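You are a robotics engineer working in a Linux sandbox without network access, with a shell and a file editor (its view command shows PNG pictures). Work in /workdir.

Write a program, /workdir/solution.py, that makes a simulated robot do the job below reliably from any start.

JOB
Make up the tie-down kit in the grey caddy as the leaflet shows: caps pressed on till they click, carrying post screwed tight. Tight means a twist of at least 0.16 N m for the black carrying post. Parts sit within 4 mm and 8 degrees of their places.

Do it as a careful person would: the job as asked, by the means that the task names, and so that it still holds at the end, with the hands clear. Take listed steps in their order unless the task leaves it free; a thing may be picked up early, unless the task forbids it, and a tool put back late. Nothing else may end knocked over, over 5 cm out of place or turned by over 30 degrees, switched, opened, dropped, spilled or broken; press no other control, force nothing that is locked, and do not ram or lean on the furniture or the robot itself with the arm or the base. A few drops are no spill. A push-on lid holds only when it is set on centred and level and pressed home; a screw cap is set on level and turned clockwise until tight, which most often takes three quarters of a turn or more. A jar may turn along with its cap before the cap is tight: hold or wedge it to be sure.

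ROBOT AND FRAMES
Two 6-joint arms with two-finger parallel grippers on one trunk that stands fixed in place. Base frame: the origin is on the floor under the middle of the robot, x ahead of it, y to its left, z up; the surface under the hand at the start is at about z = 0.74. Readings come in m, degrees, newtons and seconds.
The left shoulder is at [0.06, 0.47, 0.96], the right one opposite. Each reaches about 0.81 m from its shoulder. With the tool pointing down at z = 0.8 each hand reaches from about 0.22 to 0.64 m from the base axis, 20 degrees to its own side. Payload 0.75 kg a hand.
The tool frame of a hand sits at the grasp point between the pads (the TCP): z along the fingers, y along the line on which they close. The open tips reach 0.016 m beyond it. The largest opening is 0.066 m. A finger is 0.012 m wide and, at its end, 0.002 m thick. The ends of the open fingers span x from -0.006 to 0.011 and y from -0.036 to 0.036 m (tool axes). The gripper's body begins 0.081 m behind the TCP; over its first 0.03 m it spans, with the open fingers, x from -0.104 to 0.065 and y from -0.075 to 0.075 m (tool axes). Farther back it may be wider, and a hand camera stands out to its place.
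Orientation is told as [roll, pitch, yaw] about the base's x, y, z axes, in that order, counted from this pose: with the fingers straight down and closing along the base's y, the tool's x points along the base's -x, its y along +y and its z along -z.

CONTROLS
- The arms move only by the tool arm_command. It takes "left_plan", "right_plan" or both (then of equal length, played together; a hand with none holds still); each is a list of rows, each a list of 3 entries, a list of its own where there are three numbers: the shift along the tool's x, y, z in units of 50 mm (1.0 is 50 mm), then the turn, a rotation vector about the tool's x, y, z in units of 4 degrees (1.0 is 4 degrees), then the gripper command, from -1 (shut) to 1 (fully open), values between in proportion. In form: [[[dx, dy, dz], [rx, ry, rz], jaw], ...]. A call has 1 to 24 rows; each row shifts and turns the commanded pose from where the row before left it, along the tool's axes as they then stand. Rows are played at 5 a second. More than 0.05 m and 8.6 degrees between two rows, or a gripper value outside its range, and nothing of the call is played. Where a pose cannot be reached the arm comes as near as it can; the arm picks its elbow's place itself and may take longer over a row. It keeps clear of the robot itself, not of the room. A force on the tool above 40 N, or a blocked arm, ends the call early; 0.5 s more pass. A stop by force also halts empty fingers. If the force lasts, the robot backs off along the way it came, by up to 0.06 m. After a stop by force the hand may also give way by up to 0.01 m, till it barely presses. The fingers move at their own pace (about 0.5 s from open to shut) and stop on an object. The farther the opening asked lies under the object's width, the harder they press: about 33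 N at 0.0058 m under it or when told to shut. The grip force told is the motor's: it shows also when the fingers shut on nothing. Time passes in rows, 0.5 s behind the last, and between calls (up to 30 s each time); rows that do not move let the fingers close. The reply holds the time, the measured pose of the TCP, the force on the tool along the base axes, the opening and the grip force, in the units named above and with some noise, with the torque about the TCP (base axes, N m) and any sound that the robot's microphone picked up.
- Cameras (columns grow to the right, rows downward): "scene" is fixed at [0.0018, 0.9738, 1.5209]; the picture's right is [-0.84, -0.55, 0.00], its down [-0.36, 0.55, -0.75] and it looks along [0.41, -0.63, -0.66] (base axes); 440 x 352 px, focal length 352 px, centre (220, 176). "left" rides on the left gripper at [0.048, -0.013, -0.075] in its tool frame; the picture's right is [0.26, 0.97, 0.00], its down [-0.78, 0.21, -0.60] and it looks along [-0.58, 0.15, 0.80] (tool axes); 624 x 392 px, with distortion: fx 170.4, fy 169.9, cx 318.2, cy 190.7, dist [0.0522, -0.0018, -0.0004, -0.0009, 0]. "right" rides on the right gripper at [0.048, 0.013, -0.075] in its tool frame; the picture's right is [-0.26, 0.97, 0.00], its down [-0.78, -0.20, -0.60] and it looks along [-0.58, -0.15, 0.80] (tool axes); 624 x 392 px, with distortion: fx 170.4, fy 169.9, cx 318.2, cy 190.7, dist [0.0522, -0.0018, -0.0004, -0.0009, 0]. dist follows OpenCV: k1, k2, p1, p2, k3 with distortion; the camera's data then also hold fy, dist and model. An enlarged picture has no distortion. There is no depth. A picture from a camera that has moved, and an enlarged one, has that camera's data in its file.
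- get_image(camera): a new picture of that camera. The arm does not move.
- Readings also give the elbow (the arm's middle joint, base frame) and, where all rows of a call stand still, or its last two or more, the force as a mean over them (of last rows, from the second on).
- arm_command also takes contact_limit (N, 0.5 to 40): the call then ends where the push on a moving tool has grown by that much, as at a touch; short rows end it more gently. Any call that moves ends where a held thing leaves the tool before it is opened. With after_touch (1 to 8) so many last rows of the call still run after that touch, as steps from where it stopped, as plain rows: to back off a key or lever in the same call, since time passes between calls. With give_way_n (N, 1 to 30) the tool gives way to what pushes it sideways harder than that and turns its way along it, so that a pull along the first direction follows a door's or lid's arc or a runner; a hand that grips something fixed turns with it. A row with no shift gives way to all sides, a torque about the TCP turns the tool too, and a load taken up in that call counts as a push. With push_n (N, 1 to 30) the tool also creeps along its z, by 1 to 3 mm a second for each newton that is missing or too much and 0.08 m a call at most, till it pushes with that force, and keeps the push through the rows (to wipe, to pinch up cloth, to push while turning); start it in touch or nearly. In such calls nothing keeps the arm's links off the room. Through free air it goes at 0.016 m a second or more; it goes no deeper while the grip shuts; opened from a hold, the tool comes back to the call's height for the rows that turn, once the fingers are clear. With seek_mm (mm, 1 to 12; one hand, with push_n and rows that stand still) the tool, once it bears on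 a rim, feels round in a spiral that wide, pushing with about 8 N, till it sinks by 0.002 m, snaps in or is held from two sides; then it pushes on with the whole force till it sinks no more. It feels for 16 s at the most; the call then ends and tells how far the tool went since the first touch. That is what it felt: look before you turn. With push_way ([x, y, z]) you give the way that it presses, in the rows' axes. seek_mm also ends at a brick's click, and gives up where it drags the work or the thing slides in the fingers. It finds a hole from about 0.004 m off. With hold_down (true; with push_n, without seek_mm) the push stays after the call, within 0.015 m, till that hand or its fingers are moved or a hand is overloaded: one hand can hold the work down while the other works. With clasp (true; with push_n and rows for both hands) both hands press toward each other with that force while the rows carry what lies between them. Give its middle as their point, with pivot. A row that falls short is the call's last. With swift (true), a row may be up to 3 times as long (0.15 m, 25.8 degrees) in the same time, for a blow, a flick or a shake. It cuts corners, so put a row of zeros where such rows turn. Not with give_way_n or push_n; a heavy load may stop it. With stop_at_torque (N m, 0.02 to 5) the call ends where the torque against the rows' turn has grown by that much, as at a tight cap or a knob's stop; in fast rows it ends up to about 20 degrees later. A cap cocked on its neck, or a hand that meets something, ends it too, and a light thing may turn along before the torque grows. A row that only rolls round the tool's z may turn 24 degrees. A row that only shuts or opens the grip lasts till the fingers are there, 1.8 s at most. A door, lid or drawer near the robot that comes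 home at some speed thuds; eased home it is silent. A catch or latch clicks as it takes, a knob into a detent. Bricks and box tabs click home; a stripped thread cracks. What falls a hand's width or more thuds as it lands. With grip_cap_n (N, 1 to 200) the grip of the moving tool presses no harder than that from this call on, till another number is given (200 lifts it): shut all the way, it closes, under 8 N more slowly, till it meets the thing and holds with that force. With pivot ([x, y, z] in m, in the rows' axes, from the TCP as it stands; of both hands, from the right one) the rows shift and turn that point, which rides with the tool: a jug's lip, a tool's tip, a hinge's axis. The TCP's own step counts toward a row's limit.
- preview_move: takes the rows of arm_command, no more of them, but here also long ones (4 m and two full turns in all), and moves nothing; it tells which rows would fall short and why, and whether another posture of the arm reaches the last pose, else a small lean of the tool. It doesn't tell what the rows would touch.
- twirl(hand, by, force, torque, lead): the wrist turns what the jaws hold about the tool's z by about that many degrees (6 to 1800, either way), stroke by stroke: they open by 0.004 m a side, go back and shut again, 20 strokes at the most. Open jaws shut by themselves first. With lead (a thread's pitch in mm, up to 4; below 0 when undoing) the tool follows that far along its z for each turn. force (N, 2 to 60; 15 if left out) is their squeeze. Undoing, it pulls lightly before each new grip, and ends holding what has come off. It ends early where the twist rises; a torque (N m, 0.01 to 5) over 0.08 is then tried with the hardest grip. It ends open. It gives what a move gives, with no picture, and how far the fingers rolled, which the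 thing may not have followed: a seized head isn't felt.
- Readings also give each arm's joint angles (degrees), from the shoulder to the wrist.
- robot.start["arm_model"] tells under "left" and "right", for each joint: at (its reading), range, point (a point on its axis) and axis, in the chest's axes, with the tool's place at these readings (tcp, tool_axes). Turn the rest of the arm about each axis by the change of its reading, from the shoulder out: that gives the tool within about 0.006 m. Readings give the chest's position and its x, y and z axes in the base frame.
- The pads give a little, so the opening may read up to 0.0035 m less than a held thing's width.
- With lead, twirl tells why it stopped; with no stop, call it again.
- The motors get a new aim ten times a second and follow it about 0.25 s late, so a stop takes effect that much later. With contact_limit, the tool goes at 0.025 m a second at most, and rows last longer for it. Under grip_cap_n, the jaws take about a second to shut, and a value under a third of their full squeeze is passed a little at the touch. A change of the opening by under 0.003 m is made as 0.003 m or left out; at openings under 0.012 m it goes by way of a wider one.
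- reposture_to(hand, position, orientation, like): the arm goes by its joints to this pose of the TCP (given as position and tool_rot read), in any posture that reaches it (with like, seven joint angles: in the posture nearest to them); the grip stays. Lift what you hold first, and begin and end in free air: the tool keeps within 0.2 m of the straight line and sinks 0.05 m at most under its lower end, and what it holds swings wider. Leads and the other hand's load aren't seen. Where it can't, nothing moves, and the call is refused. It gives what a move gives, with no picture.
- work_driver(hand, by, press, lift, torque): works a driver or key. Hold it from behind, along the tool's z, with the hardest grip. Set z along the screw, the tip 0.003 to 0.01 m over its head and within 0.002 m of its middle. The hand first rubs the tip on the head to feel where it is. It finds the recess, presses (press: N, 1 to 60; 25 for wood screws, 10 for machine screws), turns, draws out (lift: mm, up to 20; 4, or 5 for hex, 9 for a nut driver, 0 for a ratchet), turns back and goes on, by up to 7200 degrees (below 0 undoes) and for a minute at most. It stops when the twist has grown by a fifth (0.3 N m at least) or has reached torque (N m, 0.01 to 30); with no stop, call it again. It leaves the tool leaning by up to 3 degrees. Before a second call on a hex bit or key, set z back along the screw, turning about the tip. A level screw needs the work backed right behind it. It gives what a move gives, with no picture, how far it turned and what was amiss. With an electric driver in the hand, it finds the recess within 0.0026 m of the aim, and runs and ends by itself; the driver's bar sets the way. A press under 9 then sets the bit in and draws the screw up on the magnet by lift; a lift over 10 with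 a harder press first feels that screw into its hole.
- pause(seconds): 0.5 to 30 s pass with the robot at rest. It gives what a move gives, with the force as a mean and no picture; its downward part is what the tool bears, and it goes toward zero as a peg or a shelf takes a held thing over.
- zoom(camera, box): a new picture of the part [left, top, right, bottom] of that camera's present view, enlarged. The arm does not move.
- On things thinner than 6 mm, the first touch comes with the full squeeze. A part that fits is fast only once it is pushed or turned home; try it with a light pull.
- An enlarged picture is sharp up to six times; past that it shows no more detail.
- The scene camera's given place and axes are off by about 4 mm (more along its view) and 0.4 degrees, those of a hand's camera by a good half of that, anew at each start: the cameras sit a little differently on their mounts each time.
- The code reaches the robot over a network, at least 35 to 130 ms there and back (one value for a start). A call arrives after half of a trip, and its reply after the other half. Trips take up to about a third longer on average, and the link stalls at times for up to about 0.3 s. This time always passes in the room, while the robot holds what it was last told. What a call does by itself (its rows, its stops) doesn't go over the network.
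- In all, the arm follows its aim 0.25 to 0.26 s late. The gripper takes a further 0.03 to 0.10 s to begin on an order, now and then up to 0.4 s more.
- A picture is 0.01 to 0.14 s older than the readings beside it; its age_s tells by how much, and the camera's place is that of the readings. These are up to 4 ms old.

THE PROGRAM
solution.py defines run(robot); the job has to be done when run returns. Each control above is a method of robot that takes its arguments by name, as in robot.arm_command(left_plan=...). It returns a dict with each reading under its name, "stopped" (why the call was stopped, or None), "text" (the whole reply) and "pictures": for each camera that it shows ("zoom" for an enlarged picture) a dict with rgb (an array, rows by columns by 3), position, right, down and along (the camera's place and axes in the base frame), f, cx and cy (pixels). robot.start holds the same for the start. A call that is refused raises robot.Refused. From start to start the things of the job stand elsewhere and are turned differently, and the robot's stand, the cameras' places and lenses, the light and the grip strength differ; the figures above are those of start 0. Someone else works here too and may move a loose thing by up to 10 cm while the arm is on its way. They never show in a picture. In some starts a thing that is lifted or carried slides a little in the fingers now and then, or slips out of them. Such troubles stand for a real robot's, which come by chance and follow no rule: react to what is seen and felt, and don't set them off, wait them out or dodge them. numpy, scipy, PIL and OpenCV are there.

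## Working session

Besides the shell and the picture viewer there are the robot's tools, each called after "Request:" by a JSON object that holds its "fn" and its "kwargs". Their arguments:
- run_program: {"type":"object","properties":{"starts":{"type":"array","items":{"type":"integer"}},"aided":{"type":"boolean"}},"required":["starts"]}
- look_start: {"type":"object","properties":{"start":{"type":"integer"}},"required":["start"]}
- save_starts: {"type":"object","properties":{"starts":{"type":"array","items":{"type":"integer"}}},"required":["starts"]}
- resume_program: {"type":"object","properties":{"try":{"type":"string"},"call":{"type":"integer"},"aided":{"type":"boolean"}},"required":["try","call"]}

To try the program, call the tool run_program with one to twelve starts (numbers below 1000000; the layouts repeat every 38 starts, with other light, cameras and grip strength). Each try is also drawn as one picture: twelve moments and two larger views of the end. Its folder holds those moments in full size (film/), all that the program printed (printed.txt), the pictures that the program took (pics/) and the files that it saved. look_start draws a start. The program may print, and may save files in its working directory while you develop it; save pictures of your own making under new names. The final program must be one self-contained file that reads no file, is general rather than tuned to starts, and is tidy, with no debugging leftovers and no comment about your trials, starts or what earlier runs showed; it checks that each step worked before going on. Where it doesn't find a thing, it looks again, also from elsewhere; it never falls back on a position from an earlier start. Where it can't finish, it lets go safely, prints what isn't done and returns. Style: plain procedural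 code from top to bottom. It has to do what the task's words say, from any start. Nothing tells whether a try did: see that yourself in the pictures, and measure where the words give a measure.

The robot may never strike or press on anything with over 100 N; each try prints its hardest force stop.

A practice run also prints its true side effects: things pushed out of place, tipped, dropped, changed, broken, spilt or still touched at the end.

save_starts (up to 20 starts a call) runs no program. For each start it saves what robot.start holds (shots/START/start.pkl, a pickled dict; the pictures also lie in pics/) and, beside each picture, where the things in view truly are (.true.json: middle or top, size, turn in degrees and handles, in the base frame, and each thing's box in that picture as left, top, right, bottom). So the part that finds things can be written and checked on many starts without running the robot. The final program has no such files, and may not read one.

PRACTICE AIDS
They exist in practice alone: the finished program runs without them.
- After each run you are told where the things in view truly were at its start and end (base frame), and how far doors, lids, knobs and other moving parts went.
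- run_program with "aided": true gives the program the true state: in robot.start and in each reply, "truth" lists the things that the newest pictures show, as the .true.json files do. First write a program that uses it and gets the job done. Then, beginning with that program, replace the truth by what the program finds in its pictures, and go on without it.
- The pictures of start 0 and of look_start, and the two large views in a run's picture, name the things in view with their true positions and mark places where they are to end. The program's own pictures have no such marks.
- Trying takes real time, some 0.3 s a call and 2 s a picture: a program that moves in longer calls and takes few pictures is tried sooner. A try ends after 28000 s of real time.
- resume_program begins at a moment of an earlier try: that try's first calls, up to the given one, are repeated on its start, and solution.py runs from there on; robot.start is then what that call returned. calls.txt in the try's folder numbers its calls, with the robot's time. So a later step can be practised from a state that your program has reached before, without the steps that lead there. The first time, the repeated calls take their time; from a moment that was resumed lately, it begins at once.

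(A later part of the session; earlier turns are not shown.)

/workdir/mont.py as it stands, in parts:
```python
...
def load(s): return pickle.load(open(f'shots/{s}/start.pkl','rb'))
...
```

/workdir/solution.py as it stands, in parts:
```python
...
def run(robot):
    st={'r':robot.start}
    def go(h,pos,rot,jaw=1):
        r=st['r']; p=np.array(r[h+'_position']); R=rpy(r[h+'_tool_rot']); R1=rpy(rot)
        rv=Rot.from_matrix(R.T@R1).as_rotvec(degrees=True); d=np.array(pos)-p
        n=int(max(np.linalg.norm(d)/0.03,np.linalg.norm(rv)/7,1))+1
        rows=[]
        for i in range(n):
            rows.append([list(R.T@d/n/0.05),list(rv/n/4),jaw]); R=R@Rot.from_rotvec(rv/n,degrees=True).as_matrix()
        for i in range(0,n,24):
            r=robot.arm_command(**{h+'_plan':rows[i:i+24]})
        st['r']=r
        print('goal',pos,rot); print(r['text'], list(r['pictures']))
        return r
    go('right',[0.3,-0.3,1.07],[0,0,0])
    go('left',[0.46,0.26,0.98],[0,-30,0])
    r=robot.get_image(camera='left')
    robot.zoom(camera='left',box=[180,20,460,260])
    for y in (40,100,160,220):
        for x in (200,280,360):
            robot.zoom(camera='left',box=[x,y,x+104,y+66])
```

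Request:
{"fn": "run_program", "kwargs": {"starts": [0]}}

```text
start 0: the program ran to its end; ended at 6 s after 16 calls; force stops 0; side effects: none; picture: runs/005_start0/film.png
truly, at the start (base frame, m): grey strap caddy middle [0.454, 0.263, 0.775], turned -91.0 degrees; black corner guard middle [0.393, 0.643, 0.762], turned -57.0 degrees; blue strap coil middle [0.605, 0.59, 0.752], turned 178.0 degrees; red strap hook middle [0.497, 0.027, 0.744], turned -86.0 degrees; cam buckle middle [0.307, 0.323, 0.747], turned -15.0 degrees; black corner guard middle [0.482, 0.697, 0.762], turned 155.0 degrees; blue strap coil middle [0.509, 0.486, 0.752], turned -109.0 degrees; red strap hook middle [0.449, -0.122, 0.744], turned 124.0 degrees; cam buckle middle [0.397, -0.282, 0.747], turned -144.0 degrees; black corner guard middle [0.306, 0.683, 0.762], turned -162.0 degrees; yellow strap coil middle [0.633, 0.686, 0.752], turned -20.0 degrees; red strap hook middle [0.27, -0.09, 0.744], turned -87.0 degrees; cam buckle middle [0.597, -0.222, 0.747], turned -102.0 degrees; black corner guard middle [0.475, 0.611, 0.762], turned -82.0 degrees; yellow strap coil middle [0.388, 0.565, 0.752], turned 2.0 degrees; red strap hook middle [0.572, -0.12, 0.744], turned 48.0 degrees
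truly, at the end (base frame, m): grey strap caddy middle [0.454, 0.263, 0.775], turned -91.0 degrees; black corner guard middle [0.393, 0.643, 0.762], turned -57.0 degrees; blue strap coil middle [0.605, 0.59, 0.752], turned 178.0 degrees; red strap hook middle [0.497, 0.027, 0.744], turned -86.0 degrees; cam buckle middle [0.307, 0.323, 0.747], turned -15.0 degrees; black corner guard middle [0.482, 0.697, 0.762], turned 155.0 degrees; blue strap coil middle [0.509, 0.486, 0.752], turned -109.0 degrees; red strap hook middle [0.449, -0.122, 0.744], turned 124.0 degrees; cam buckle middle [0.397, -0.282, 0.747], turned -144.0 degrees; black corner guard middle [0.306, 0.683, 0.762], turned -162.0 degrees; yellow strap coil middle [0.633, 0.686, 0.752], turned -20.0 degrees; red strap hook middle [0.27, -0.09, 0.744], turned -87.0 degrees; cam buckle middle [0.597, -0.222, 0.747], turned -102.0 degrees; black corner guard middle [0.475, 0.611, 0.762], turned -82.0 degrees; yellow strap coil middle [0.388, 0.565, 0.752], turned 2.0 degrees; red strap hook middle [0.572, -0.12, 0.744], turned 48.0 degrees
goal [0.3, -0.3, 1.07] [0, 0, 0]
t: 2.0
left_position: [0.2611, 0.1277, 1.0876]
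left_tool_rot: [0.5, 0.3, -0.1]
left_force: [0.3, 0.2, -0.4]
left_ft_torque: [-0.02, 0.02, 0.0]
left_finger_gap: 0.066
left_gripper_force: 0.1
left_joint angles: [59.6, 8.2, 0.0, 74.4, 0.0, 98.1, 59.5]
left_elbow: [0.111, 0.3819, 1.2482]
right_position: [0.3005, -0.2977, 1.0666]
right_tool_rot: [-0.4, 0.7, -0.1]
right_force: [4.0, 2.5, 2.1]
right_ft_torque: [-0.1, 0.07, -0.03]
right_finger_gap: 0.066
right_gripper_force: 0.0
right_joint angles: [35.5, -11.4, 0.0, 101.3, 0.2, 91.0, 35.6]
right_elbow: [0.059, -0.471, 1.2659]
right joints allow a turn about the tool's z of: [140.0, -210.0]
chest position: [0.0001, -0.0001, 0.9599]
chest axes: [[1.0, 0.0, 0.0], [0.0, 1.0, 0.0], [0.0, 0.0, 1.0]] []
goal [0.46, 0.26, 0.98] [0, -30, 0]
t: 4.3
left_position: [0.4578, 0.257, 0.9873]
left_tool_rot: [-1.3, -29.8, 0.8]
left_force: [0.2, -0.9, 2.7]
left_ft_torque: [0.06, 0.07, 0.07]
left_finger_gap: 0.066
left_gripper_force: 0.0
left_joint angles: [35.1, 4.0, 0.0, 104.3, -21.5, 48.2, 46.7]
left_elbow: [0.126, 0.424, 1.2548]
right_position: [0.3004, -0.2985, 1.0663]
right_tool_rot: [-0.4, 0.8, -0.2]
right_force: [4.2, 2.7, 1.8]
right_ft_torque: [-0.12, 0.08, -0.01]
right_finger_gap: 0.066
right_gripper_force: 0.0
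right_joint angles: [35.4, -11.5, 0.0, 101.5, 0.2, 90.9, 35.5]
right_elbow: [0.059, -0.471, 1.2659]
left joints allow a turn about the tool's z of: [220.0, -120.0]
chest position: [0.0001, -0.0001, 0.9599]
chest axes: [[1.0, 0.0, 0.0], [0.0, 1.0, 0.0], [0.0, 0.0, 1.0]] []
```

```bash
cd /workdir; ls runs/005_start0/pics | grep png | tr '\n' ' '; cat > tile.py <<'E'
import sys,cv2,numpy as np,glob
# tile.py out cols scale [r] files...
out=sys.argv[1]; cols=int(sys.argv[2]); sc=float(sys.argv[3]); fs=sys.argv[4:]
rot=False
if fs[0]=='r': rot=True; fs=fs[1:]
ims=[]
for f in fs:
    im=cv2.imread(f)
    if rot: im=im[::-1,::-1].copy()
    im=cv2.resize(im,None,fx=sc,fy=sc,interpolation=cv2.INTER_AREA if sc<1 else cv2.INTER_CUBIC)
    cv2.putText(im,f.split('/')[-1][:-4][-28:],(3,14),0,0.45,(0,255,255),1); ims.append(im)
h=max(i.shape[0] for i in ims); w=max(i.shape[1] for i in ims)
rows=(len(ims)+cols-1)//cols
M=np.zeros((rows*h,cols*w,3),np.uint8)
for k,i in enumerate(ims): M[k//cols*h:k//cols*h+i.shape[0],k%cols*w:k%cols*w+i.shape[1]]=i
cv2.imwrite(out,M)
E
python3 tile.py v/a.png 2 1 r runs/005_start0/pics/00[1-4]*.png
```

```text
000_left.png 000_right.png 000_scene.png 003_left.png 004_zoom.png 005_zoom.png 006_zoom.png 008_zoom.png 009_zoom.png 010_zoom.png 011_zoom.png 012_zoom.png 013_zoom.png 014_zoom.png 015_zoom.png 016_zoom.png 017_zoom.png 
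```

View /workdir/v/a.png

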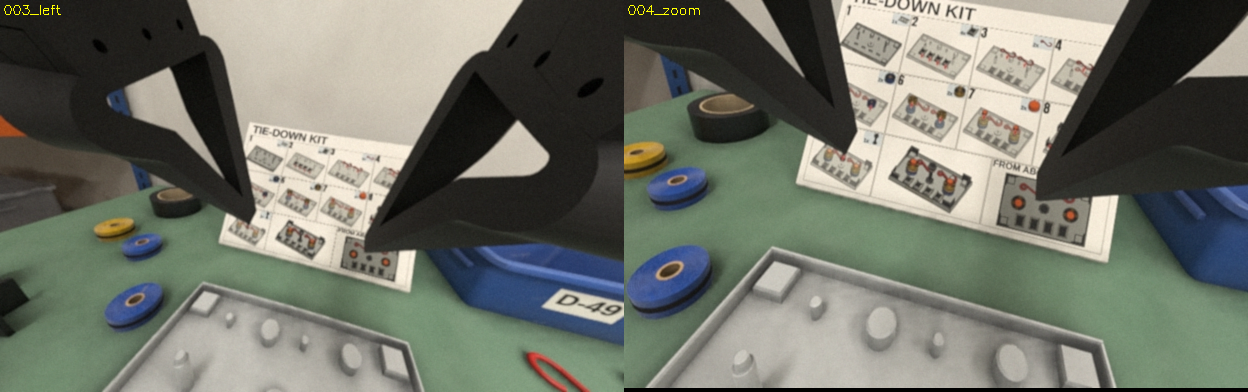

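```bash
cd /workdir; cat runs/005_start0/calls.txt | head -12; python3 - <<'E'
s=open('solution.py').read()
i=s.index("    go('right',[0.3")
s=s[:i].replace("print('goal',pos,rot); print(r['text'], list(r['pictures']))","print('goal',pos,rot,r[h+'_position'],r[h+'_tool_rot'],r['stopped'])")+'''
    go('right',[0.3,-0.3,1.07],[0,0,0])
    go('left',[0.60,0.27,0.97],[0,-50,0])
    r=robot.get_image(camera='left')
    p=r['pictures']['left']
    for y in (20,75,130):
        for x in (170,240,310,380):
            robot.zoom(camera='left',box=[x,y,x+104,y+66])
'''
open('solution.py','w').write(s)
E
```

```text
1 2.0 s arm_command
2 4.3 s arm_command
3 4.8 s get_image
4 4.8 s zoom
5 4.9 s zoom
6 5.0 s zoom
7 5.1 s zoom
8 5.2 s zoom
9 5.3 s zoom
10 5.3 s zoom
11 5.4 s zoom
12 5.5 s zoom
```

Request:
{"fn": "run_program", "kwargs": {"starts": [0]}}

```text
start 0: the program ran to its end; ended at 6 s after 15 calls; force stops 0; side effects: none; picture: runs/006_start0/film.png
truly, at the start (base frame, m): grey strap caddy middle [0.454, 0.263, 0.775], turned -91.0 degrees; black corner guard middle [0.393, 0.643, 0.762], turned -57.0 degrees; blue strap coil middle [0.605, 0.59, 0.752], turned 178.0 degrees; red strap hook middle [0.497, 0.027, 0.744], turned -86.0 degrees; cam buckle middle [0.307, 0.323, 0.747], turned -15.0 degrees; black corner guard middle [0.482, 0.697, 0.762], turned 155.0 degrees; blue strap coil middle [0.509, 0.486, 0.752], turned -109.0 degrees; red strap hook middle [0.449, -0.122, 0.744], turned 124.0 degrees; cam buckle middle [0.397, -0.282, 0.747], turned -144.0 degrees; black corner guard middle [0.306, 0.683, 0.762], turned -162.0 degrees; yellow strap coil middle [0.633, 0.686, 0.752], turned -20.0 degrees; red strap hook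 middle [0.27, -0.09, 0.744], turned -87.0 degrees; cam buckle middle [0.597, -0.222, 0.747], turned -102.0 degrees; black corner guard middle [0.475, 0.611, 0.762], turned -82.0 degrees; yellow strap coil middle [0.388, 0.565, 0.752], turned 2.0 degrees; red strap hook middle [0.572, -0.12, 0.744], turned 48.0 degrees
truly, at the end (base frame, m): grey strap caddy middle [0.454, 0.263, 0.775], turned -91.0 degrees; black corner guard middle [0.393, 0.643, 0.762], turned -57.0 degrees; blue strap coil middle [0.605, 0.59, 0.752], turned 178.0 degrees; red strap hook middle [0.497, 0.027, 0.744], turned -86.0 degrees; cam buckle middle [0.307, 0.323, 0.747], turned -15.0 degrees; black corner guard middle [0.482, 0.697, 0.762], turned 155.0 degrees; blue strap coil middle [0.509, 0.486, 0.752], turned -109.0 degrees; red strap hook middle [0.449, -0.122, 0.744], turned 124.0 degrees; cam buckle middle [0.397, -0.282, 0.747], turned -144.0 degrees; black corner guard middle [0.306, 0.683, 0.762], turned -162.0 degrees; yellow strap coil middle [0.633, 0.686, 0.752], turned -20.0 degrees; red strap hook middle [0.27, -0.09, 0.744], turned -87.0 degrees; cam buckle middle [0.597, -0.222, 0.747], turned -102.0 degrees; black corner guard middle [0.475, 0.611, 0.762], turned -82.0 degrees; yellow strap coil middle [0.388, 0.565, 0.752], turned 2.0 degrees; red strap hook middle [0.572, -0.12, 0.744], turned 48.0 degrees
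goal [0.3, -0.3, 1.07] [0, 0, 0] [0.3005, -0.2977, 1.0666] [-0.4, 0.7, -0.1] None
goal [0.6, 0.27, 0.97] [0, -50, 0] [0.5966, 0.2698, 0.9689] [-0.5, -49.3, 0.3] None
```

```bash
cd /workdir; python3 tile.py v/a.png 3 1 r $(ls -r runs/006_start0/pics/*zoom.png) runs/006_start0/pics/003_left.png
```

```text
[ WARN:0@0.109] global loadsave.cpp:275 findDecoder imread_('runs/006_start0/pics/003_left.png'): can't open/read file: check file path/integrity
Traceback (most recent call last):
  File "/workdir/tile.py", line 9, in <module>
    if rot: im=im[::-1,::-1].copy()
               ~~^^^^^^^^^^^
TypeError: 'NoneType' object is not subscriptable
```

View /workdir/v/a.png

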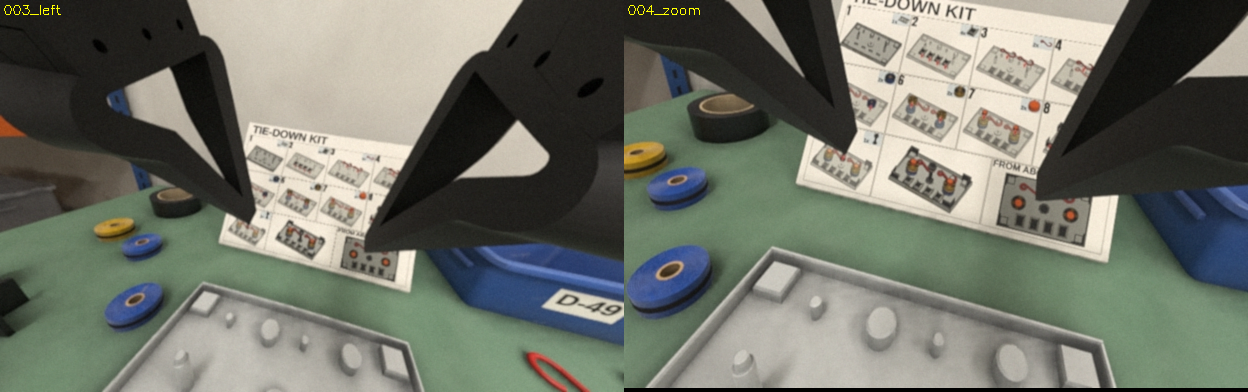

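```bash
cd /workdir; ls runs/006_start0/pics/*.png | xargs -n1 basename | tr '\n' ' '; python3 tile.py v/a.png 4 0.75 r $(ls -r runs/006_start0/pics/*zoom.png) $(ls runs/006_start0/pics/*left.png | tail -1)
```

```text
000_left.png 000_right.png 000_scene.png 004_left.png 005_zoom.png 006_zoom.png 007_zoom.png 008_zoom.png 009_zoom.png 010_zoom.png 011_zoom.png 012_zoom.png 013_zoom.png 014_zoom.png 015_zoom.png 016_zoom.png 
```

View /workdir/v/a.png

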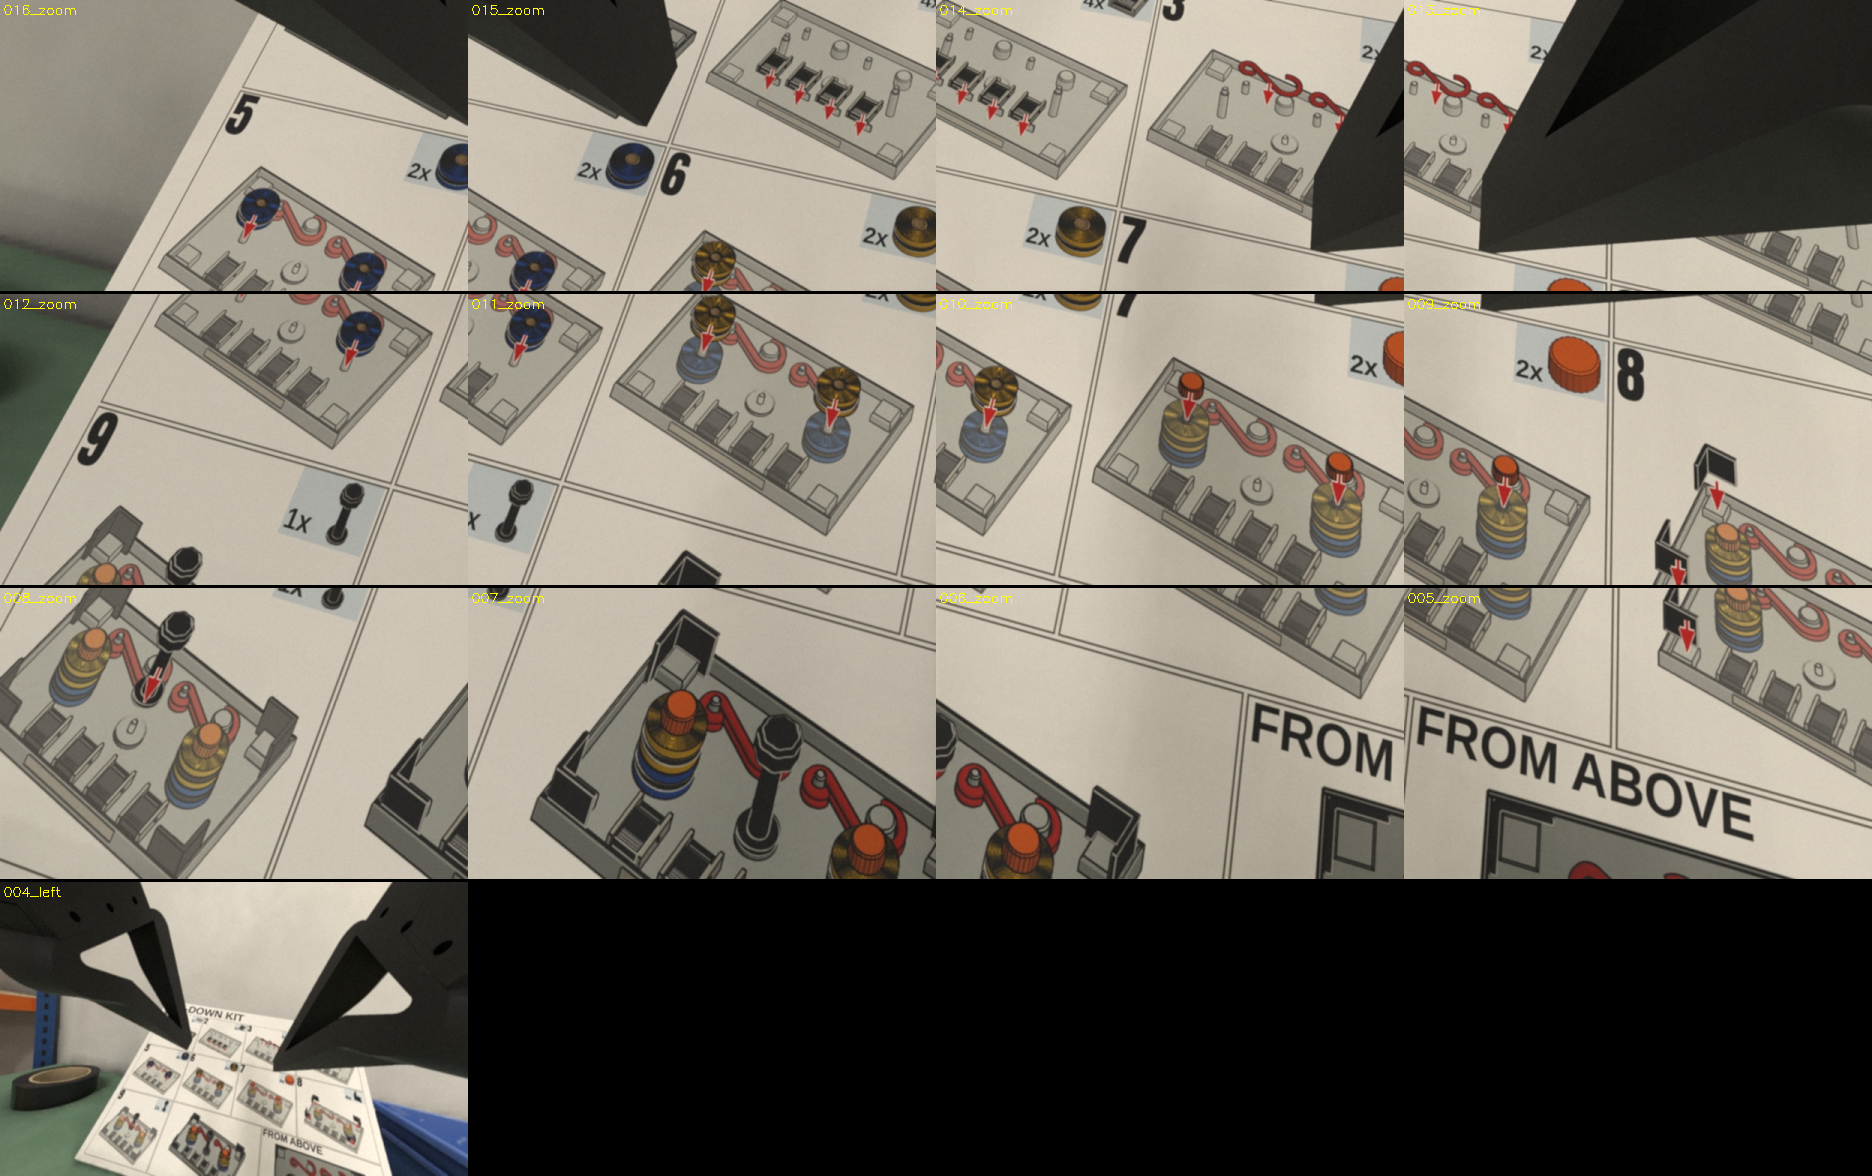

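```bash
cd /workdir; cat > lay.py <<'E'
import json,pickle,numpy as np,cv2,collections
names=collections.Counter()
img=np.full((700,1300,3),255,np.uint8)
def px(x,y): return (int((0.85-y)*1000),int((0.8-x)*1000))
col={'grey strap caddy':(128,128,128),'black corner guard':(0,0,0),'blue strap coil':(255,0,0),'yellow strap coil':(0,200,220),'red strap hook':(0,0,255),'cam buckle':(0,160,0)}
for s in range(40):
    T={}
    for c in ('scene','left','right'):
        for t in json.load(open(f'shots/{s}/pics/000_{c}.true.json'))['things']:
            T[(t['name'],tuple(t['centre']))]=t
    d=pickle.load(open(f'shots/{s}/start.pkl','rb'))
    for t in T.values():
        names[(t['name'],tuple(t['size']),tuple(t['foot_top_z']),t['tilt'])]+=1
        cv2.circle(img,px(*t['centre'][:2]),4,col.get(t['name'],(255,0,255)),-1)
    c=[t for t in T.values() if 'caddy' in t['name']][0]
    sc=d['pictures']['scene']
    print(s,len(T),c['centre'][:2],c['yaw'],'cam',np.round(sc['position'],2),sc['f'],'L',np.round(d['left_position'],2),'R',np.round(d['right_position'],2),d['pictures']['left']['f'],np.round(d['chest position'],3))
for y in (0.47,-0.47):
    for r in (0.5,0.6,0.7): cv2.circle(img,px(0.06,y),int(r*1000),(200,200,200),1)
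for x in np.arange(0.1,0.8,0.1): cv2.putText(img,'%.1f'%x,px(x,0.85),0,0.5,(0,0,0))
for y in np.arange(-0.4,0.85,0.1): cv2.putText(img,'%.1f'%y,px(0.78,y),0,0.5,(0,0,0))
cv2.imwrite('v/a.png',img)
for k,v in names.items(): print(k,v)
E
python3 lay.py
```

```text
0 16 [0.454, 0.263] -91.0 cam [0.   0.97 1.52] 352.3 L [0.26 0.13 1.09] R [ 0.26 -0.12  1.07] 170.4 [ 0.   -0.    0.96]
1 16 [0.46, 0.2] -90.0 cam [-0.07  1.66  1.81] 483.6 L [0.35 0.22 1.02] R [ 0.34 -0.1   1.  ] 170.4 [-0.   -0.    0.96]
2 16 [0.547, 0.212] -90.0 cam [0.03 1.04 1.49] 414.9 L [0.35 0.22 1.05] R [ 0.32 -0.14  1.04] 170.4 [ 0.   -0.    0.96]
3 16 [0.341, 0.273] -171.0 cam [-0.52  1.75  2.31] 483.6 L [0.34 0.09 1.03] R [ 0.4  -0.47  1.02] 170.4 [-0.   -0.    0.96]
4 16 [0.41, 0.15] -90.0 cam [-0.5  -0.89  2.17] 483.6 L [0.35 0.07 1.  ] R [ 0.4  -0.47  1.  ] 170.4 [-0.    0.    0.96]
5 16 [0.525, 0.204] -91.0 cam [0.09 1.03 1.45] 366.9 L [0.38 0.18 1.  ] R [ 0.28 -0.08  1.07] 170.4 [0.   0.   0.96]
6 16 [0.35, 0.087] 96.0 cam [-0.16  0.69  2.07] 457.9 L [0.35 0.04 0.96] R [ 0.5  -0.47  0.95] 170.4 [ 0.   -0.    0.96]
7 16 [0.496, 0.286] 89.0 cam [-0.    0.93  1.62] 359.9 L [0.37 0.2  1.04] R [ 0.28 -0.09  1.06] 170.4 [ 0.   -0.    0.96]
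8 16 [0.457, 0.174] 177.0 cam [-0.01  0.96  1.47] 367.6 L [0.39 0.15 0.96] R [ 0.32 -0.16  1.09] 170.4 [0.   0.   0.96]
9 16 [0.46, 0.1] -90.0 cam [-0.05 -0.89  1.84] 483.6 L [0.4  0.6  0.95] R [ 0.37 -0.36  1.05] 170.4 [0.   0.   0.96]
10 16 [0.51, 0.2] -90.0 cam [0.19 1.07 1.43] 388.8 L [0.34 0.09 1.03] R [ 0.36 -0.22  1.01] 170.4 [-0.   -0.    0.96]
11 16 [0.428, 0.258] -90.0 cam [0.19 1.08 1.51] 353.7 L [0.27 0.1  1.08] R [ 0.38 -0.18  1.  ] 170.4 [-0.   -0.    0.96]
12 16 [0.51, 0.2] -90.0 cam [0.11 1.04 1.43] 357.5 L [0.32 0.14 1.03] R [ 0.27 -0.1   1.07] 170.4 [-0.    0.    0.96]
13 16 [0.47, 0.199] -94.0 cam [0.1  0.95 1.68] 350.7 L [0.3  0.18 1.07] R [ 0.34 -0.1   1.04] 170.4 [0.   0.   0.96]
14 16 [0.46, 0.304] 180.0 cam [0.08 1.1  1.63] 296.0 L [0.43 0.27 0.99] R [ 0.28 -0.07  1.06] 170.4 [0.   0.   0.96]
15 16 [0.431, 0.341] -94.0 cam [-0.35  1.53  1.99] 483.6 L [0.34 0.24 1.04] R [ 0.35 -0.04  0.96] 170.4 [-0.   -0.    0.96]
16 16 [0.41, 0.25] -90.0 cam [-0.13 -0.48  1.99] 483.6 L [0.38 0.28 1.05] R [ 0.28 -0.09  1.05] 170.4 [ 0.   -0.    0.96]
17 16 [0.51, 0.15] -90.0 cam [0.02 0.99 1.42] 438.3 L [0.28 0.07 1.08] R [ 0.3  -0.18  1.08] 170.4 [-0.    0.    0.96]
18 16 [0.488, 0.252] -75.0 cam [-0.08  1.03  1.41] 371.3 L [0.39 0.24 1.04] R [ 0.33 -0.13  1.04] 170.4 [0.   0.   0.96]
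19 16 [0.486, 0.186] -91.0 cam [0.12 0.93 1.55] 313.5 L [0.27 0.1  1.08] R [ 0.32 -0.15  1.05] 170.4 [-0.   -0.    0.96]
20 16 [0.44, 0.269] -83.0 cam [0.18 0.99 1.67] 302.8 L [0.33 0.26 1.07] R [ 0.29 -0.03  1.01] 170.4 [0.   0.   0.96]
21 16 [0.546, 0.093] -80.0 cam [-0.02 -0.35  1.79] 407.0 L [0.39 0.63 0.94] R [ 0.42 -0.36  1.06] 170.4 [-0.    0.    0.96]
22 16 [0.46, 0.3] -90.0 cam [-0.07  1.19  1.89] 483.6 L [0.33 0.26 1.08] R [ 0.35 -0.04  0.96] 170.4 [-0.    0.    0.96]
23 16 [0.46, 0.25] -90.0 cam [-0.04  1.08  1.46] 380.7 L [0.37 0.2  1.03] R [ 0.28 -0.06  1.02] 170.4 [0.   0.   0.96]
24 16 [0.485, 0.142] 86.0 cam [-0.13  1.24  1.63] 479.4 L [0.35 0.08 1.  ] R [ 0.38 -0.18  0.98] 170.4 [-0.   -0.    0.96]
25 16 [0.503, 0.04] -91.0 cam [0.1  0.64 1.75] 336.2 L [0.29 0.05 1.08] R [ 0.36 -0.21  1.04] 170.4 [-0.    0.    0.96]
26 16 [0.377, 0.186] 92.0 cam [-0.43  1.58  1.78] 483.6 L [0.32 0.14 1.01] R [ 0.33 -0.12  0.99] 170.4 [-0.    0.    0.96]
27 16 [0.412, 0.098] -89.0 cam [0.09 0.95 1.53] 323.4 L [0.29 0.03 1.05] R [ 0.35 -0.24  1.08] 170.4 [-0.    0.    0.96]
28 16 [0.453, 0.257] -91.0 cam [0.12 1.11 1.41] 373.1 L [0.37 0.19 0.99] R [ 0.32 -0.14  1.03] 170.4 [-0.    0.    0.96]
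29 16 [0.525, 0.274] -89.0 cam [-0.21 -0.36  1.42] 380.1 L [0.34 0.24 1.06] R [ 0.34 -0.1   0.99] 170.4 [0.   0.   0.96]
30 16 [0.472, 0.235] -93.0 cam [-0.24  0.92  1.47] 366.1 L [0.33 0.13 0.99] R [ 0.39 -0.15  0.96] 170.4 [ 0.   -0.    0.96]
31 16 [0.41, 0.15] -90.0 cam [0.14 0.89 1.66] 309.4 L [0.28 0.06 1.05] R [ 0.36 -0.22  1.05] 170.4 [-0.    0.    0.96]
32 16 [0.429, 0.245] -90.0 cam [ 0.11 -0.53  1.62] 432.4 L [0.48 0.33 0.99] R [ 0.34 -0.08  0.98] 170.4 [ 0.   -0.    0.96]
33 16 [0.54, 0.299] -92.0 cam [-0.08 -0.8   2.29] 483.6 L [0.37 0.2  1.  ] R [ 0.28 -0.06  1.07] 170.4 [0.   0.   0.96]
34 16 [0.481, 0.224] -92.0 cam [-0.3   1.23  1.72] 479.0 L [0.28 0.07 1.08] R [ 0.35 -0.22  0.99] 170.4 [-0.   -0.    0.96]
35 16 [0.534, 0.315] -88.0 cam [0.27 0.97 1.64] 303.9 L [0.34 0.11 1.03] R [ 0.33 -0.12  1.05] 170.4 [-0.   -0.    0.96]
36 16 [0.459, 0.104] 180.0 cam [-0.08 -0.4   1.75] 403.4 L [0.28 0.08 1.07] R [ 0.33 -0.25  1.06] 170.4 [0.   0.   0.96]
37 16 [0.528, 0.32] -91.0 cam [0.03 1.13 1.5 ] 353.0 L [0.35 0.23 0.99] R [ 0.28 -0.07  1.06] 170.4 [-0.   -0.    0.96]
38 16 [0.454, 0.263] -91.0 cam [-0.31 -0.76  2.27] 483.6 L [0.37 0.19 1.03] R [ 0.27 -0.11  1.07] 170.4 [-0.    0.    0.96]
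39 16 [0.46, 0.2] -90.0 cam [0.21 0.94 1.6 ] 363.0 L [0.36 0.21 1.02] R [ 0.34 -0.09  1.02] 170.4 [ 0.   -0.    0.96]
('grey strap caddy', (0.32, 0.2, 0.07), (0.74, 0.809), 0) 40
('black corner guard', (0.042, 0.042, 0.045), (0.74, 0.785), 0) 160
('blue strap coil', (0.054, 0.054, 0.025), (0.74, 0.765), 0) 78
('red strap hook', (0.094, 0.044, 0.008), (0.74, 0.748), 0) 160
('cam buckle', (0.034, 0.046, 0.014), (0.74, 0.754), 0) 123
('yellow strap coil', (0.054, 0.054, 0.025), (0.74, 0.765), 0) 77
('orange spindle cap', (0.03, 0.03, 0.016), (0.74, 0.756), 0) 2
```

View /workdir/v/a.png

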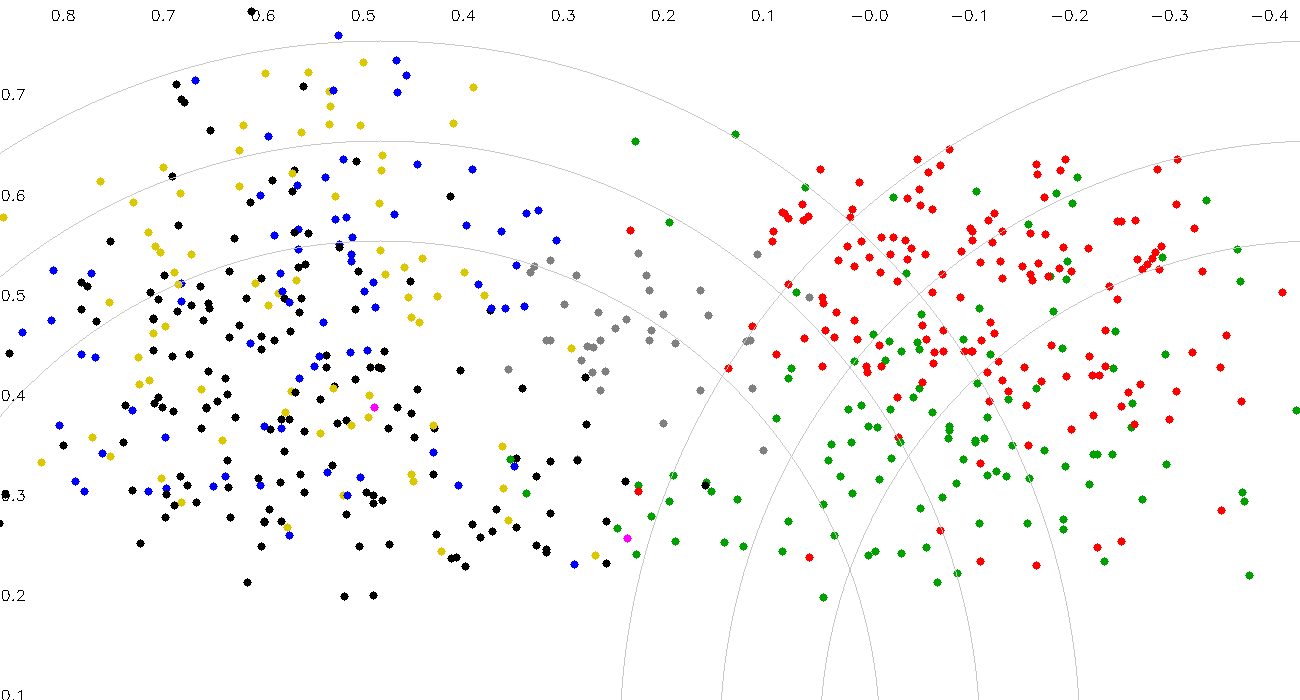

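```bash
cd /workdir; cat > exlib.py <<'E'
import numpy as np, cv2, pickle
from scipy.spatial.transform import Rotation as Rot
R0=np.diag([-1.,1,-1])
def rpy(a): return Rot.from_euler('xyz',a,degrees=True).as_matrix()@R0
def proj(p,X):
    d=np.asarray(X)-p['position']; z=d@p['along']; x=d@p['right']/z; y=d@p['down']/z
    if 'dist' in p:
        r2=x*x+y*y; k=1+p['dist'][0]*r2+p['dist'][1]*r2*r2; x=x*k;y=y*k
    return np.stack([p['cx']+p['f']*x,p['cy']+p['f']*y],-1)
class Ex:
    def __init__(s,robot):
        s.robot=robot; s.r=robot.start; s.log=[]
        s.cmd={h:(np.array(s.r[h+'_position']),rpy(s.r[h+'_tool_rot'])) for h in ('left','right')}
    def go(s,h,pos,rot,jaw=1,step=0.035,**kw):
        p,R=s.cmd[h]; R1=rpy(rot)
        rv=Rot.from_matrix(R.T@R1).as_rotvec(degrees=True); d=np.array(pos)-p
        n=int(max(np.linalg.norm(d)/step,np.linalg.norm(rv)/8))+1
        rows=[]
        for i in range(n):
            rows.append([list(R.T@d/n/0.05),list(rv/n/4),jaw]); R=R@Rot.from_rotvec(rv/n,degrees=True).as_matrix()
        for i in range(0,n,24):
            r=s.robot.arm_command(**{h+'_plan':rows[i:i+24]},**kw)
        s.r=r; s.cmd[h]=(np.array(pos,float),R1)
        print('goal',np.round(pos,3),rot,np.round((r[h+'_position']-np.array(pos))*1000,1),np.round(np.array(r[h+'_tool_rot'])-rot,1),r[h+'_force'],r['stopped'])
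        return r
    def shot(s,h,tag,box=None):
        r=s.robot.get_image(camera=h) if box is None else s.robot.zoom(camera=h,box=[int(b) for b in box])
        p=r['pictures'][h if box is None else 'zoom']
        s.log.append(dict(tag=tag,h=h,p=p,r={k:v for k,v in s.r.items() if k not in('pictures','text')},keys=list(r)))
        return p
    def at(s,h,tag,X,z):
        p=s.shot(h,tag+'_w')
        u=proj(p,X); H,W=p['rgb'].shape[:2]; w=W/z/2; hh=H/z/2
        u=np.clip(u,[w,hh],[W-w,H-hh])
        return s.shot(h,tag,[u[0]-w,u[1]-hh,u[0]+w,u[1]+hh])
    def save(s): pickle.dump(s.log,open('log.pkl','wb'))
E
cp exlib.py solution.py; cat >> solution.py <<'E'
def run(robot):
    e=Ex(robot)
    e.go('right',[0.3,-0.3,1.0],[0,0,0])
    e.go('left',[0.58,0.2,0.92],[0,-30,0])
    e.at('left','above',[0.69,0.19,0.78],3)
    C=np.array([0.454,0.263,0.75])
    for i,(dx,dy,z,yaw) in enumerate([(0.06,0,0.92,0),(0.06,0.08,0.86,0),(0.06,-0.08,0.86,0),(0,0.07,0.9,90),(0,-0.07,0.9,-90),(0.12,0,0.88,0),(0.0,0.14,0.87,60),(0.0,-0.14,0.87,-60)]):
        e.go('left',[C[0]+dx,C[1]+dy,z],[0,0,yaw])
        e.shot('left',f'caddy{i}_w')
        e.shot('left',f'caddy{i}',[140,0,496,224])
    for name,X in [('buckle',[0.307,0.323,0.747]),('guard',[0.393,0.643,0.762]),('coil',[0.509,0.486,0.752])]:
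        for j,(yaw,d,z) in enumerate([(0,0.04,0.83),(0,-0.02,0.82),(70,-0.02,0.82)]):
            c,s=np.cos(np.radians(yaw)),np.sin(np.radians(yaw))
            e.go('left',[X[0]+d*c,X[1]+d*s,z+0.01],[0,0,yaw])
            e.at('left',f'{name}{j}',X,3)
        e.go('left',[X[0],X[1],0.9],[0,0,0])
    for name,X in [('hook',[0.449,-0.122,0.744]),('post',[0.385,-0.035,0.755])]:
        for j,(yaw,d,z) in enumerate([(0,0.04,0.84),(0,-0.02,0.84),(70,-0.02,0.84)]):
            c,s=np.cos(np.radians(yaw)),np.sin(np.radians(yaw))
            e.go('right',[X[0]+d*c,X[1]+d*s,z+0.01],[0,0,yaw])
            e.at('right',f'{name}{j}',X,2.5)
    print(e.log[-1]['keys'],e.log[-2]['keys'])
    e.save()
E
```

```text
(no output)
```

Request:
{"fn": "run_program", "kwargs": {"starts": [0]}}

```text
start 0: the program ran to its end; ended at 66 s after 76 calls; force stops 0; side effects: none; picture: runs/007_start0/film.png
truly, at the start (base frame, m): grey strap caddy middle [0.454, 0.263, 0.775], turned -91.0 degrees; black corner guard middle [0.393, 0.643, 0.762], turned -57.0 degrees; blue strap coil middle [0.605, 0.59, 0.752], turned 178.0 degrees; red strap hook middle [0.497, 0.027, 0.744], turned -86.0 degrees; cam buckle middle [0.307, 0.323, 0.747], turned -15.0 degrees; black corner guard middle [0.482, 0.697, 0.762], turned 155.0 degrees; blue strap coil middle [0.509, 0.486, 0.752], turned -109.0 degrees; red strap hook middle [0.449, -0.122, 0.744], turned 124.0 degrees; cam buckle middle [0.397, -0.282, 0.747], turned -144.0 degrees; black corner guard middle [0.306, 0.683, 0.762], turned -162.0 degrees; yellow strap coil middle [0.633, 0.686, 0.752], turned -20.0 degrees; red strap hook middle [0.27, -0.09, 0.744], turned -87.0 degrees; cam buckle middle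 [0.597, -0.222, 0.747], turned -102.0 degrees; black corner guard middle [0.475, 0.611, 0.762], turned -82.0 degrees; yellow strap coil middle [0.388, 0.565, 0.752], turned 2.0 degrees; red strap hook middle [0.572, -0.12, 0.744], turned 48.0 degrees
truly, at the end (base frame, m): grey strap caddy middle [0.454, 0.263, 0.775], turned -91.0 degrees; black corner guard middle [0.433, 0.733, 0.762], turned -64.0 degrees; blue strap coil middle [0.605, 0.59, 0.752], turned 178.0 degrees; red strap hook middle [0.497, 0.027, 0.744], turned -86.0 degrees; cam buckle middle [0.307, 0.323, 0.747], turned -15.0 degrees; black corner guard middle [0.482, 0.697, 0.762], turned 155.0 degrees; blue strap coil middle [0.509, 0.486, 0.752], turned -109.0 degrees; red strap hook middle [0.449, -0.122, 0.744], turned 124.0 degrees; black corner guard middle [0.306, 0.683, 0.762], turned -162.0 degrees; yellow strap coil middle [0.633, 0.686, 0.752], turned -20.0 degrees; red strap hook middle [0.27, -0.09, 0.744], turned -87.0 degrees; cam buckle middle [0.597, -0.222, 0.747], turned -102.0 degrees; black corner guard middle [0.475, 0.611, 0.762], turned -82.0 degrees; yellow strap coil middle [0.388, 0.565, 0.752], turned 2.0 degrees; red strap hook middle [0.572, -0.12, 0.744], turned 48.0 degrees; orange spindle cap middle [0.393, 0.476, 0.748], turned -63.0 degrees
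.2  1.1 -0.1] [-2.9, 1.1, -1.5] None
goal [0.514 0.343 0.86 ] [0, 0, 0] [ -2.9  -2.5 -14.3] [0.  2.1 0. ] [6.7, -2.4, -0.6] None
goal [0.514 0.183 0.86 ] [0, 0, 0] [-2.7 -0.5  2. ] [-0.6  0.2  0. ] [-6.7, 4.1, 0.3] None
goal [0.454 0.333 0.9  ] [0, 0, 90] [ -2.3  -2.6 -12.1] [ 2.   0.  -0.6] [6.5, -2.1, 0.0] None
goal [0.454 0.193 0.9  ] [0, 0, -90] [-1.9  0.7  1.7] [-0.1 -0.5  0.7] [-4.9, 3.6, -1.0] None
goal [0.574 0.263 0.88 ] [0, 0, 0] [-4.  -2.1 -0.4] [-0.4  0.4 -0.8] [-7.6, 2.0, 0.3] None
goal [0.454 0.403 0.87 ] [0, 0, 60] [ -3.   -3.3 -12.7] [ 1.5  1.4 -0.4] [5.9, 0.1, -1.0] None
goal [0.454 0.123 0.87 ] [0, 0, -60] [-0.3  0.9  1.2] [-0.4 -0.2  0.5] [-5.1, 5.4, -1.0] None
goal [0.347 0.323 0.84 ] [0, 0, 0] [-2.9 -3.9 -6.8] [ 0.1  1.4 -0.6] [4.0, -2.6, -2.1] None
goal [0.287 0.323 0.83 ] [0, 0, 0] [-0.8  0.  -5.6] [0.2 1.1 0. ] [3.4, -2.0, -3.6] None
goal [0.3   0.304 0.83 ] [0, 0, 70] [-1.6 -1.3  1.1] [-0.4  0.6 -0.2] [-2.9, 0.8, 0.7] None
goal [0.307 0.323 0.9  ] [0, 0, 0] [-4.5 -1.1 -8.3] [0.2 1.1 0.2] [-0.3, -1.1, -3.5] None
goal [0.433 0.643 0.84 ] [0, 0, 0] [-2.7 -7.7 -4.6] [-1.2  0.1 -0.2] [-4.2, -1.3, -0.4] None
goal [0.373 0.643 0.83 ] [0, 0, 0] [ -1.7  -6.1 -14.5] [-2.1  1.7 -0.2] [4.6, 1.7, -1.3] None
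goal [0.386 0.624 0.83 ] [0, 0, 70] [ -6.1  -6.2 -13.3] [ 0.8  2.2 -0.1] [-0.9, -0.2, -2.8] None
goal [0.393 0.643 0.9  ] [0, 0, 0] [ -3.9  -6.3 -19.7] [-2.1  1.8  0.2] [-0.1, -0.9, -3.9] None
goal [0.549 0.486 0.84 ] [0, 0, 0] [-2.6 -4.5 -4.3] [-1.1  0.2  0.1] [-6.4, -0.7, 0.1] None
goal [0.489 0.486 0.83 ] [0, 0, 0] [ -1.6  -6.2 -16.2] [-1.1  2.2  0.1] [6.2, 0.3, -1.0] None
goal [0.502 0.467 0.83 ] [0, 0, 70] [-4.  -2.1 -5.8] [ 0.3  1.2 -0.2] [-4.6, 0.8, 0.3] None
goal [0.509 0.486 0.9  ] [0, 0, 0] [ -5.1  -4.8 -21. ] [-1.   2.6  0.2] [0.9, -0.8, -3.3] None
goal [ 0.489 -0.122  0.85 ] [0, 0, 0] [-1.7 -2.2  3.1] [0.2 0.2 0. ] [-5.7, -5.0, -0.1] None
goal [ 0.429 -0.122  0.85 ] [0, 0, 0] [ -0.5  -0.5 -15.8] [-1.2  1.6 -0.1] [5.7, 5.1, -0.9] None
goal [ 0.442 -0.141  0.85 ] [0, 0, 70] [ -3.6   1.1 -15.4] [ 1.1  1.5 -0.1] [1.3, 1.5, -2.7] None
goal [ 0.425 -0.035  0.85 ] [0, 0, 0] [0.6 0.1 2.6] [ 0.4 -0.1  0.2] [-5.4, -6.6, -0.4] None
goal [ 0.365 -0.035  0.85 ] [0, 0, 0] [  0.2  -2.  -17.1] [-1.7  1.3  0. ] [5.0, 6.8, -1.7] None
goal [ 0.378 -0.054  0.85 ] [0, 0, 70] [ -1.9   0.1 -16.4] [0.5 1.8 0. ] [4.0, 6.1, -2.4] None
['stopped', 'text', '2.53 times; it has an f, cx and cy of its own', 'pictures'] ['stopped', 'text', 'taken', 'pictures']
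```

```bash
cd /workdir; ls runs/007_start0; cat runs/007_start0/printed.txt | head -12
```

```text
calls.txt
film
film.png
log.pkl
pics
printed.txt
solution.py
goal [ 0.3 -0.3  1. ] [0, 0, 0] [ 0.4  3.  -2.9] [-0.5  0.8  0. ] [4.1, 2.5, 1.0] None
goal [0.58 0.2  0.92] [0, -30, 0] [-5.1 -1.1  0.4] [-0.3  0.9  0.2] [-5.2, 2.8, 0.5] None
goal [0.514 0.263 0.92 ] [0, 0, 0] [ -1.8  -2.  -11.9] [ 0.2  1.1 -0.1] [-2.9, 1.1, -1.5] None
goal [0.514 0.343 0.86 ] [0, 0, 0] [ -2.9  -2.5 -14.3] [0.  2.1 0. ] [6.7, -2.4, -0.6] None
goal [0.514 0.183 0.86 ] [0, 0, 0] [-2.7 -0.5  2. ] [-0.6  0.2  0. ] [-6.7, 4.1, 0.3] None
goal [0.454 0.333 0.9  ] [0, 0, 90] [ -2.3  -2.6 -12.1] [ 2.   0.  -0.6] [6.5, -2.1, 0.0] None
goal [0.454 0.193 0.9  ] [0, 0, -90] [-1.9  0.7  1.7] [-0.1 -0.5  0.7] [-4.9, 3.6, -1.0] None
goal [0.574 0.263 0.88 ] [0, 0, 0] [-4.  -2.1 -0.4] [-0.4  0.4 -0.8] [-7.6, 2.0, 0.3] None
goal [0.454 0.403 0.87 ] [0, 0, 60] [ -3.   -3.3 -12.7] [ 1.5  1.4 -0.4] [5.9, 0.1, -1.0] None
goal [0.454 0.123 0.87 ] [0, 0, -60] [-0.3  0.9  1.2] [-0.4 -0.2  0.5] [-5.1, 5.4, -1.0] None
goal [0.347 0.323 0.84 ] [0, 0, 0] [-2.9 -3.9 -6.8] [ 0.1  1.4 -0.6] [4.0, -2.6, -2.1] None
goal [0.287 0.323 0.83 ] [0, 0, 0] [-0.8  0.  -5.6] [0.2 1.1 0. ] [3.4, -2.0, -3.6] None
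```

```bash
cd /workdir; cat > dump.py <<'E'
import sys,pickle,cv2,os
L=pickle.load(open(sys.argv[1],'rb')); d=sys.argv[2]; os.makedirs(d,exist_ok=True)
for e in L: cv2.imwrite(f"{d}/{e['tag']}.png",e['p']['rgb'][...,::-1])
E
python3 dump.py runs/007_start0/log.pkl e7; python3 tile.py v/a.png 3 1 e7/above.png e7/caddy?.png;  python3 tile.py v/b.png 3 1 e7/buckle?.png e7/coil?.png e7/hook?.png e7/post?.png
```

```text
(no output)
```

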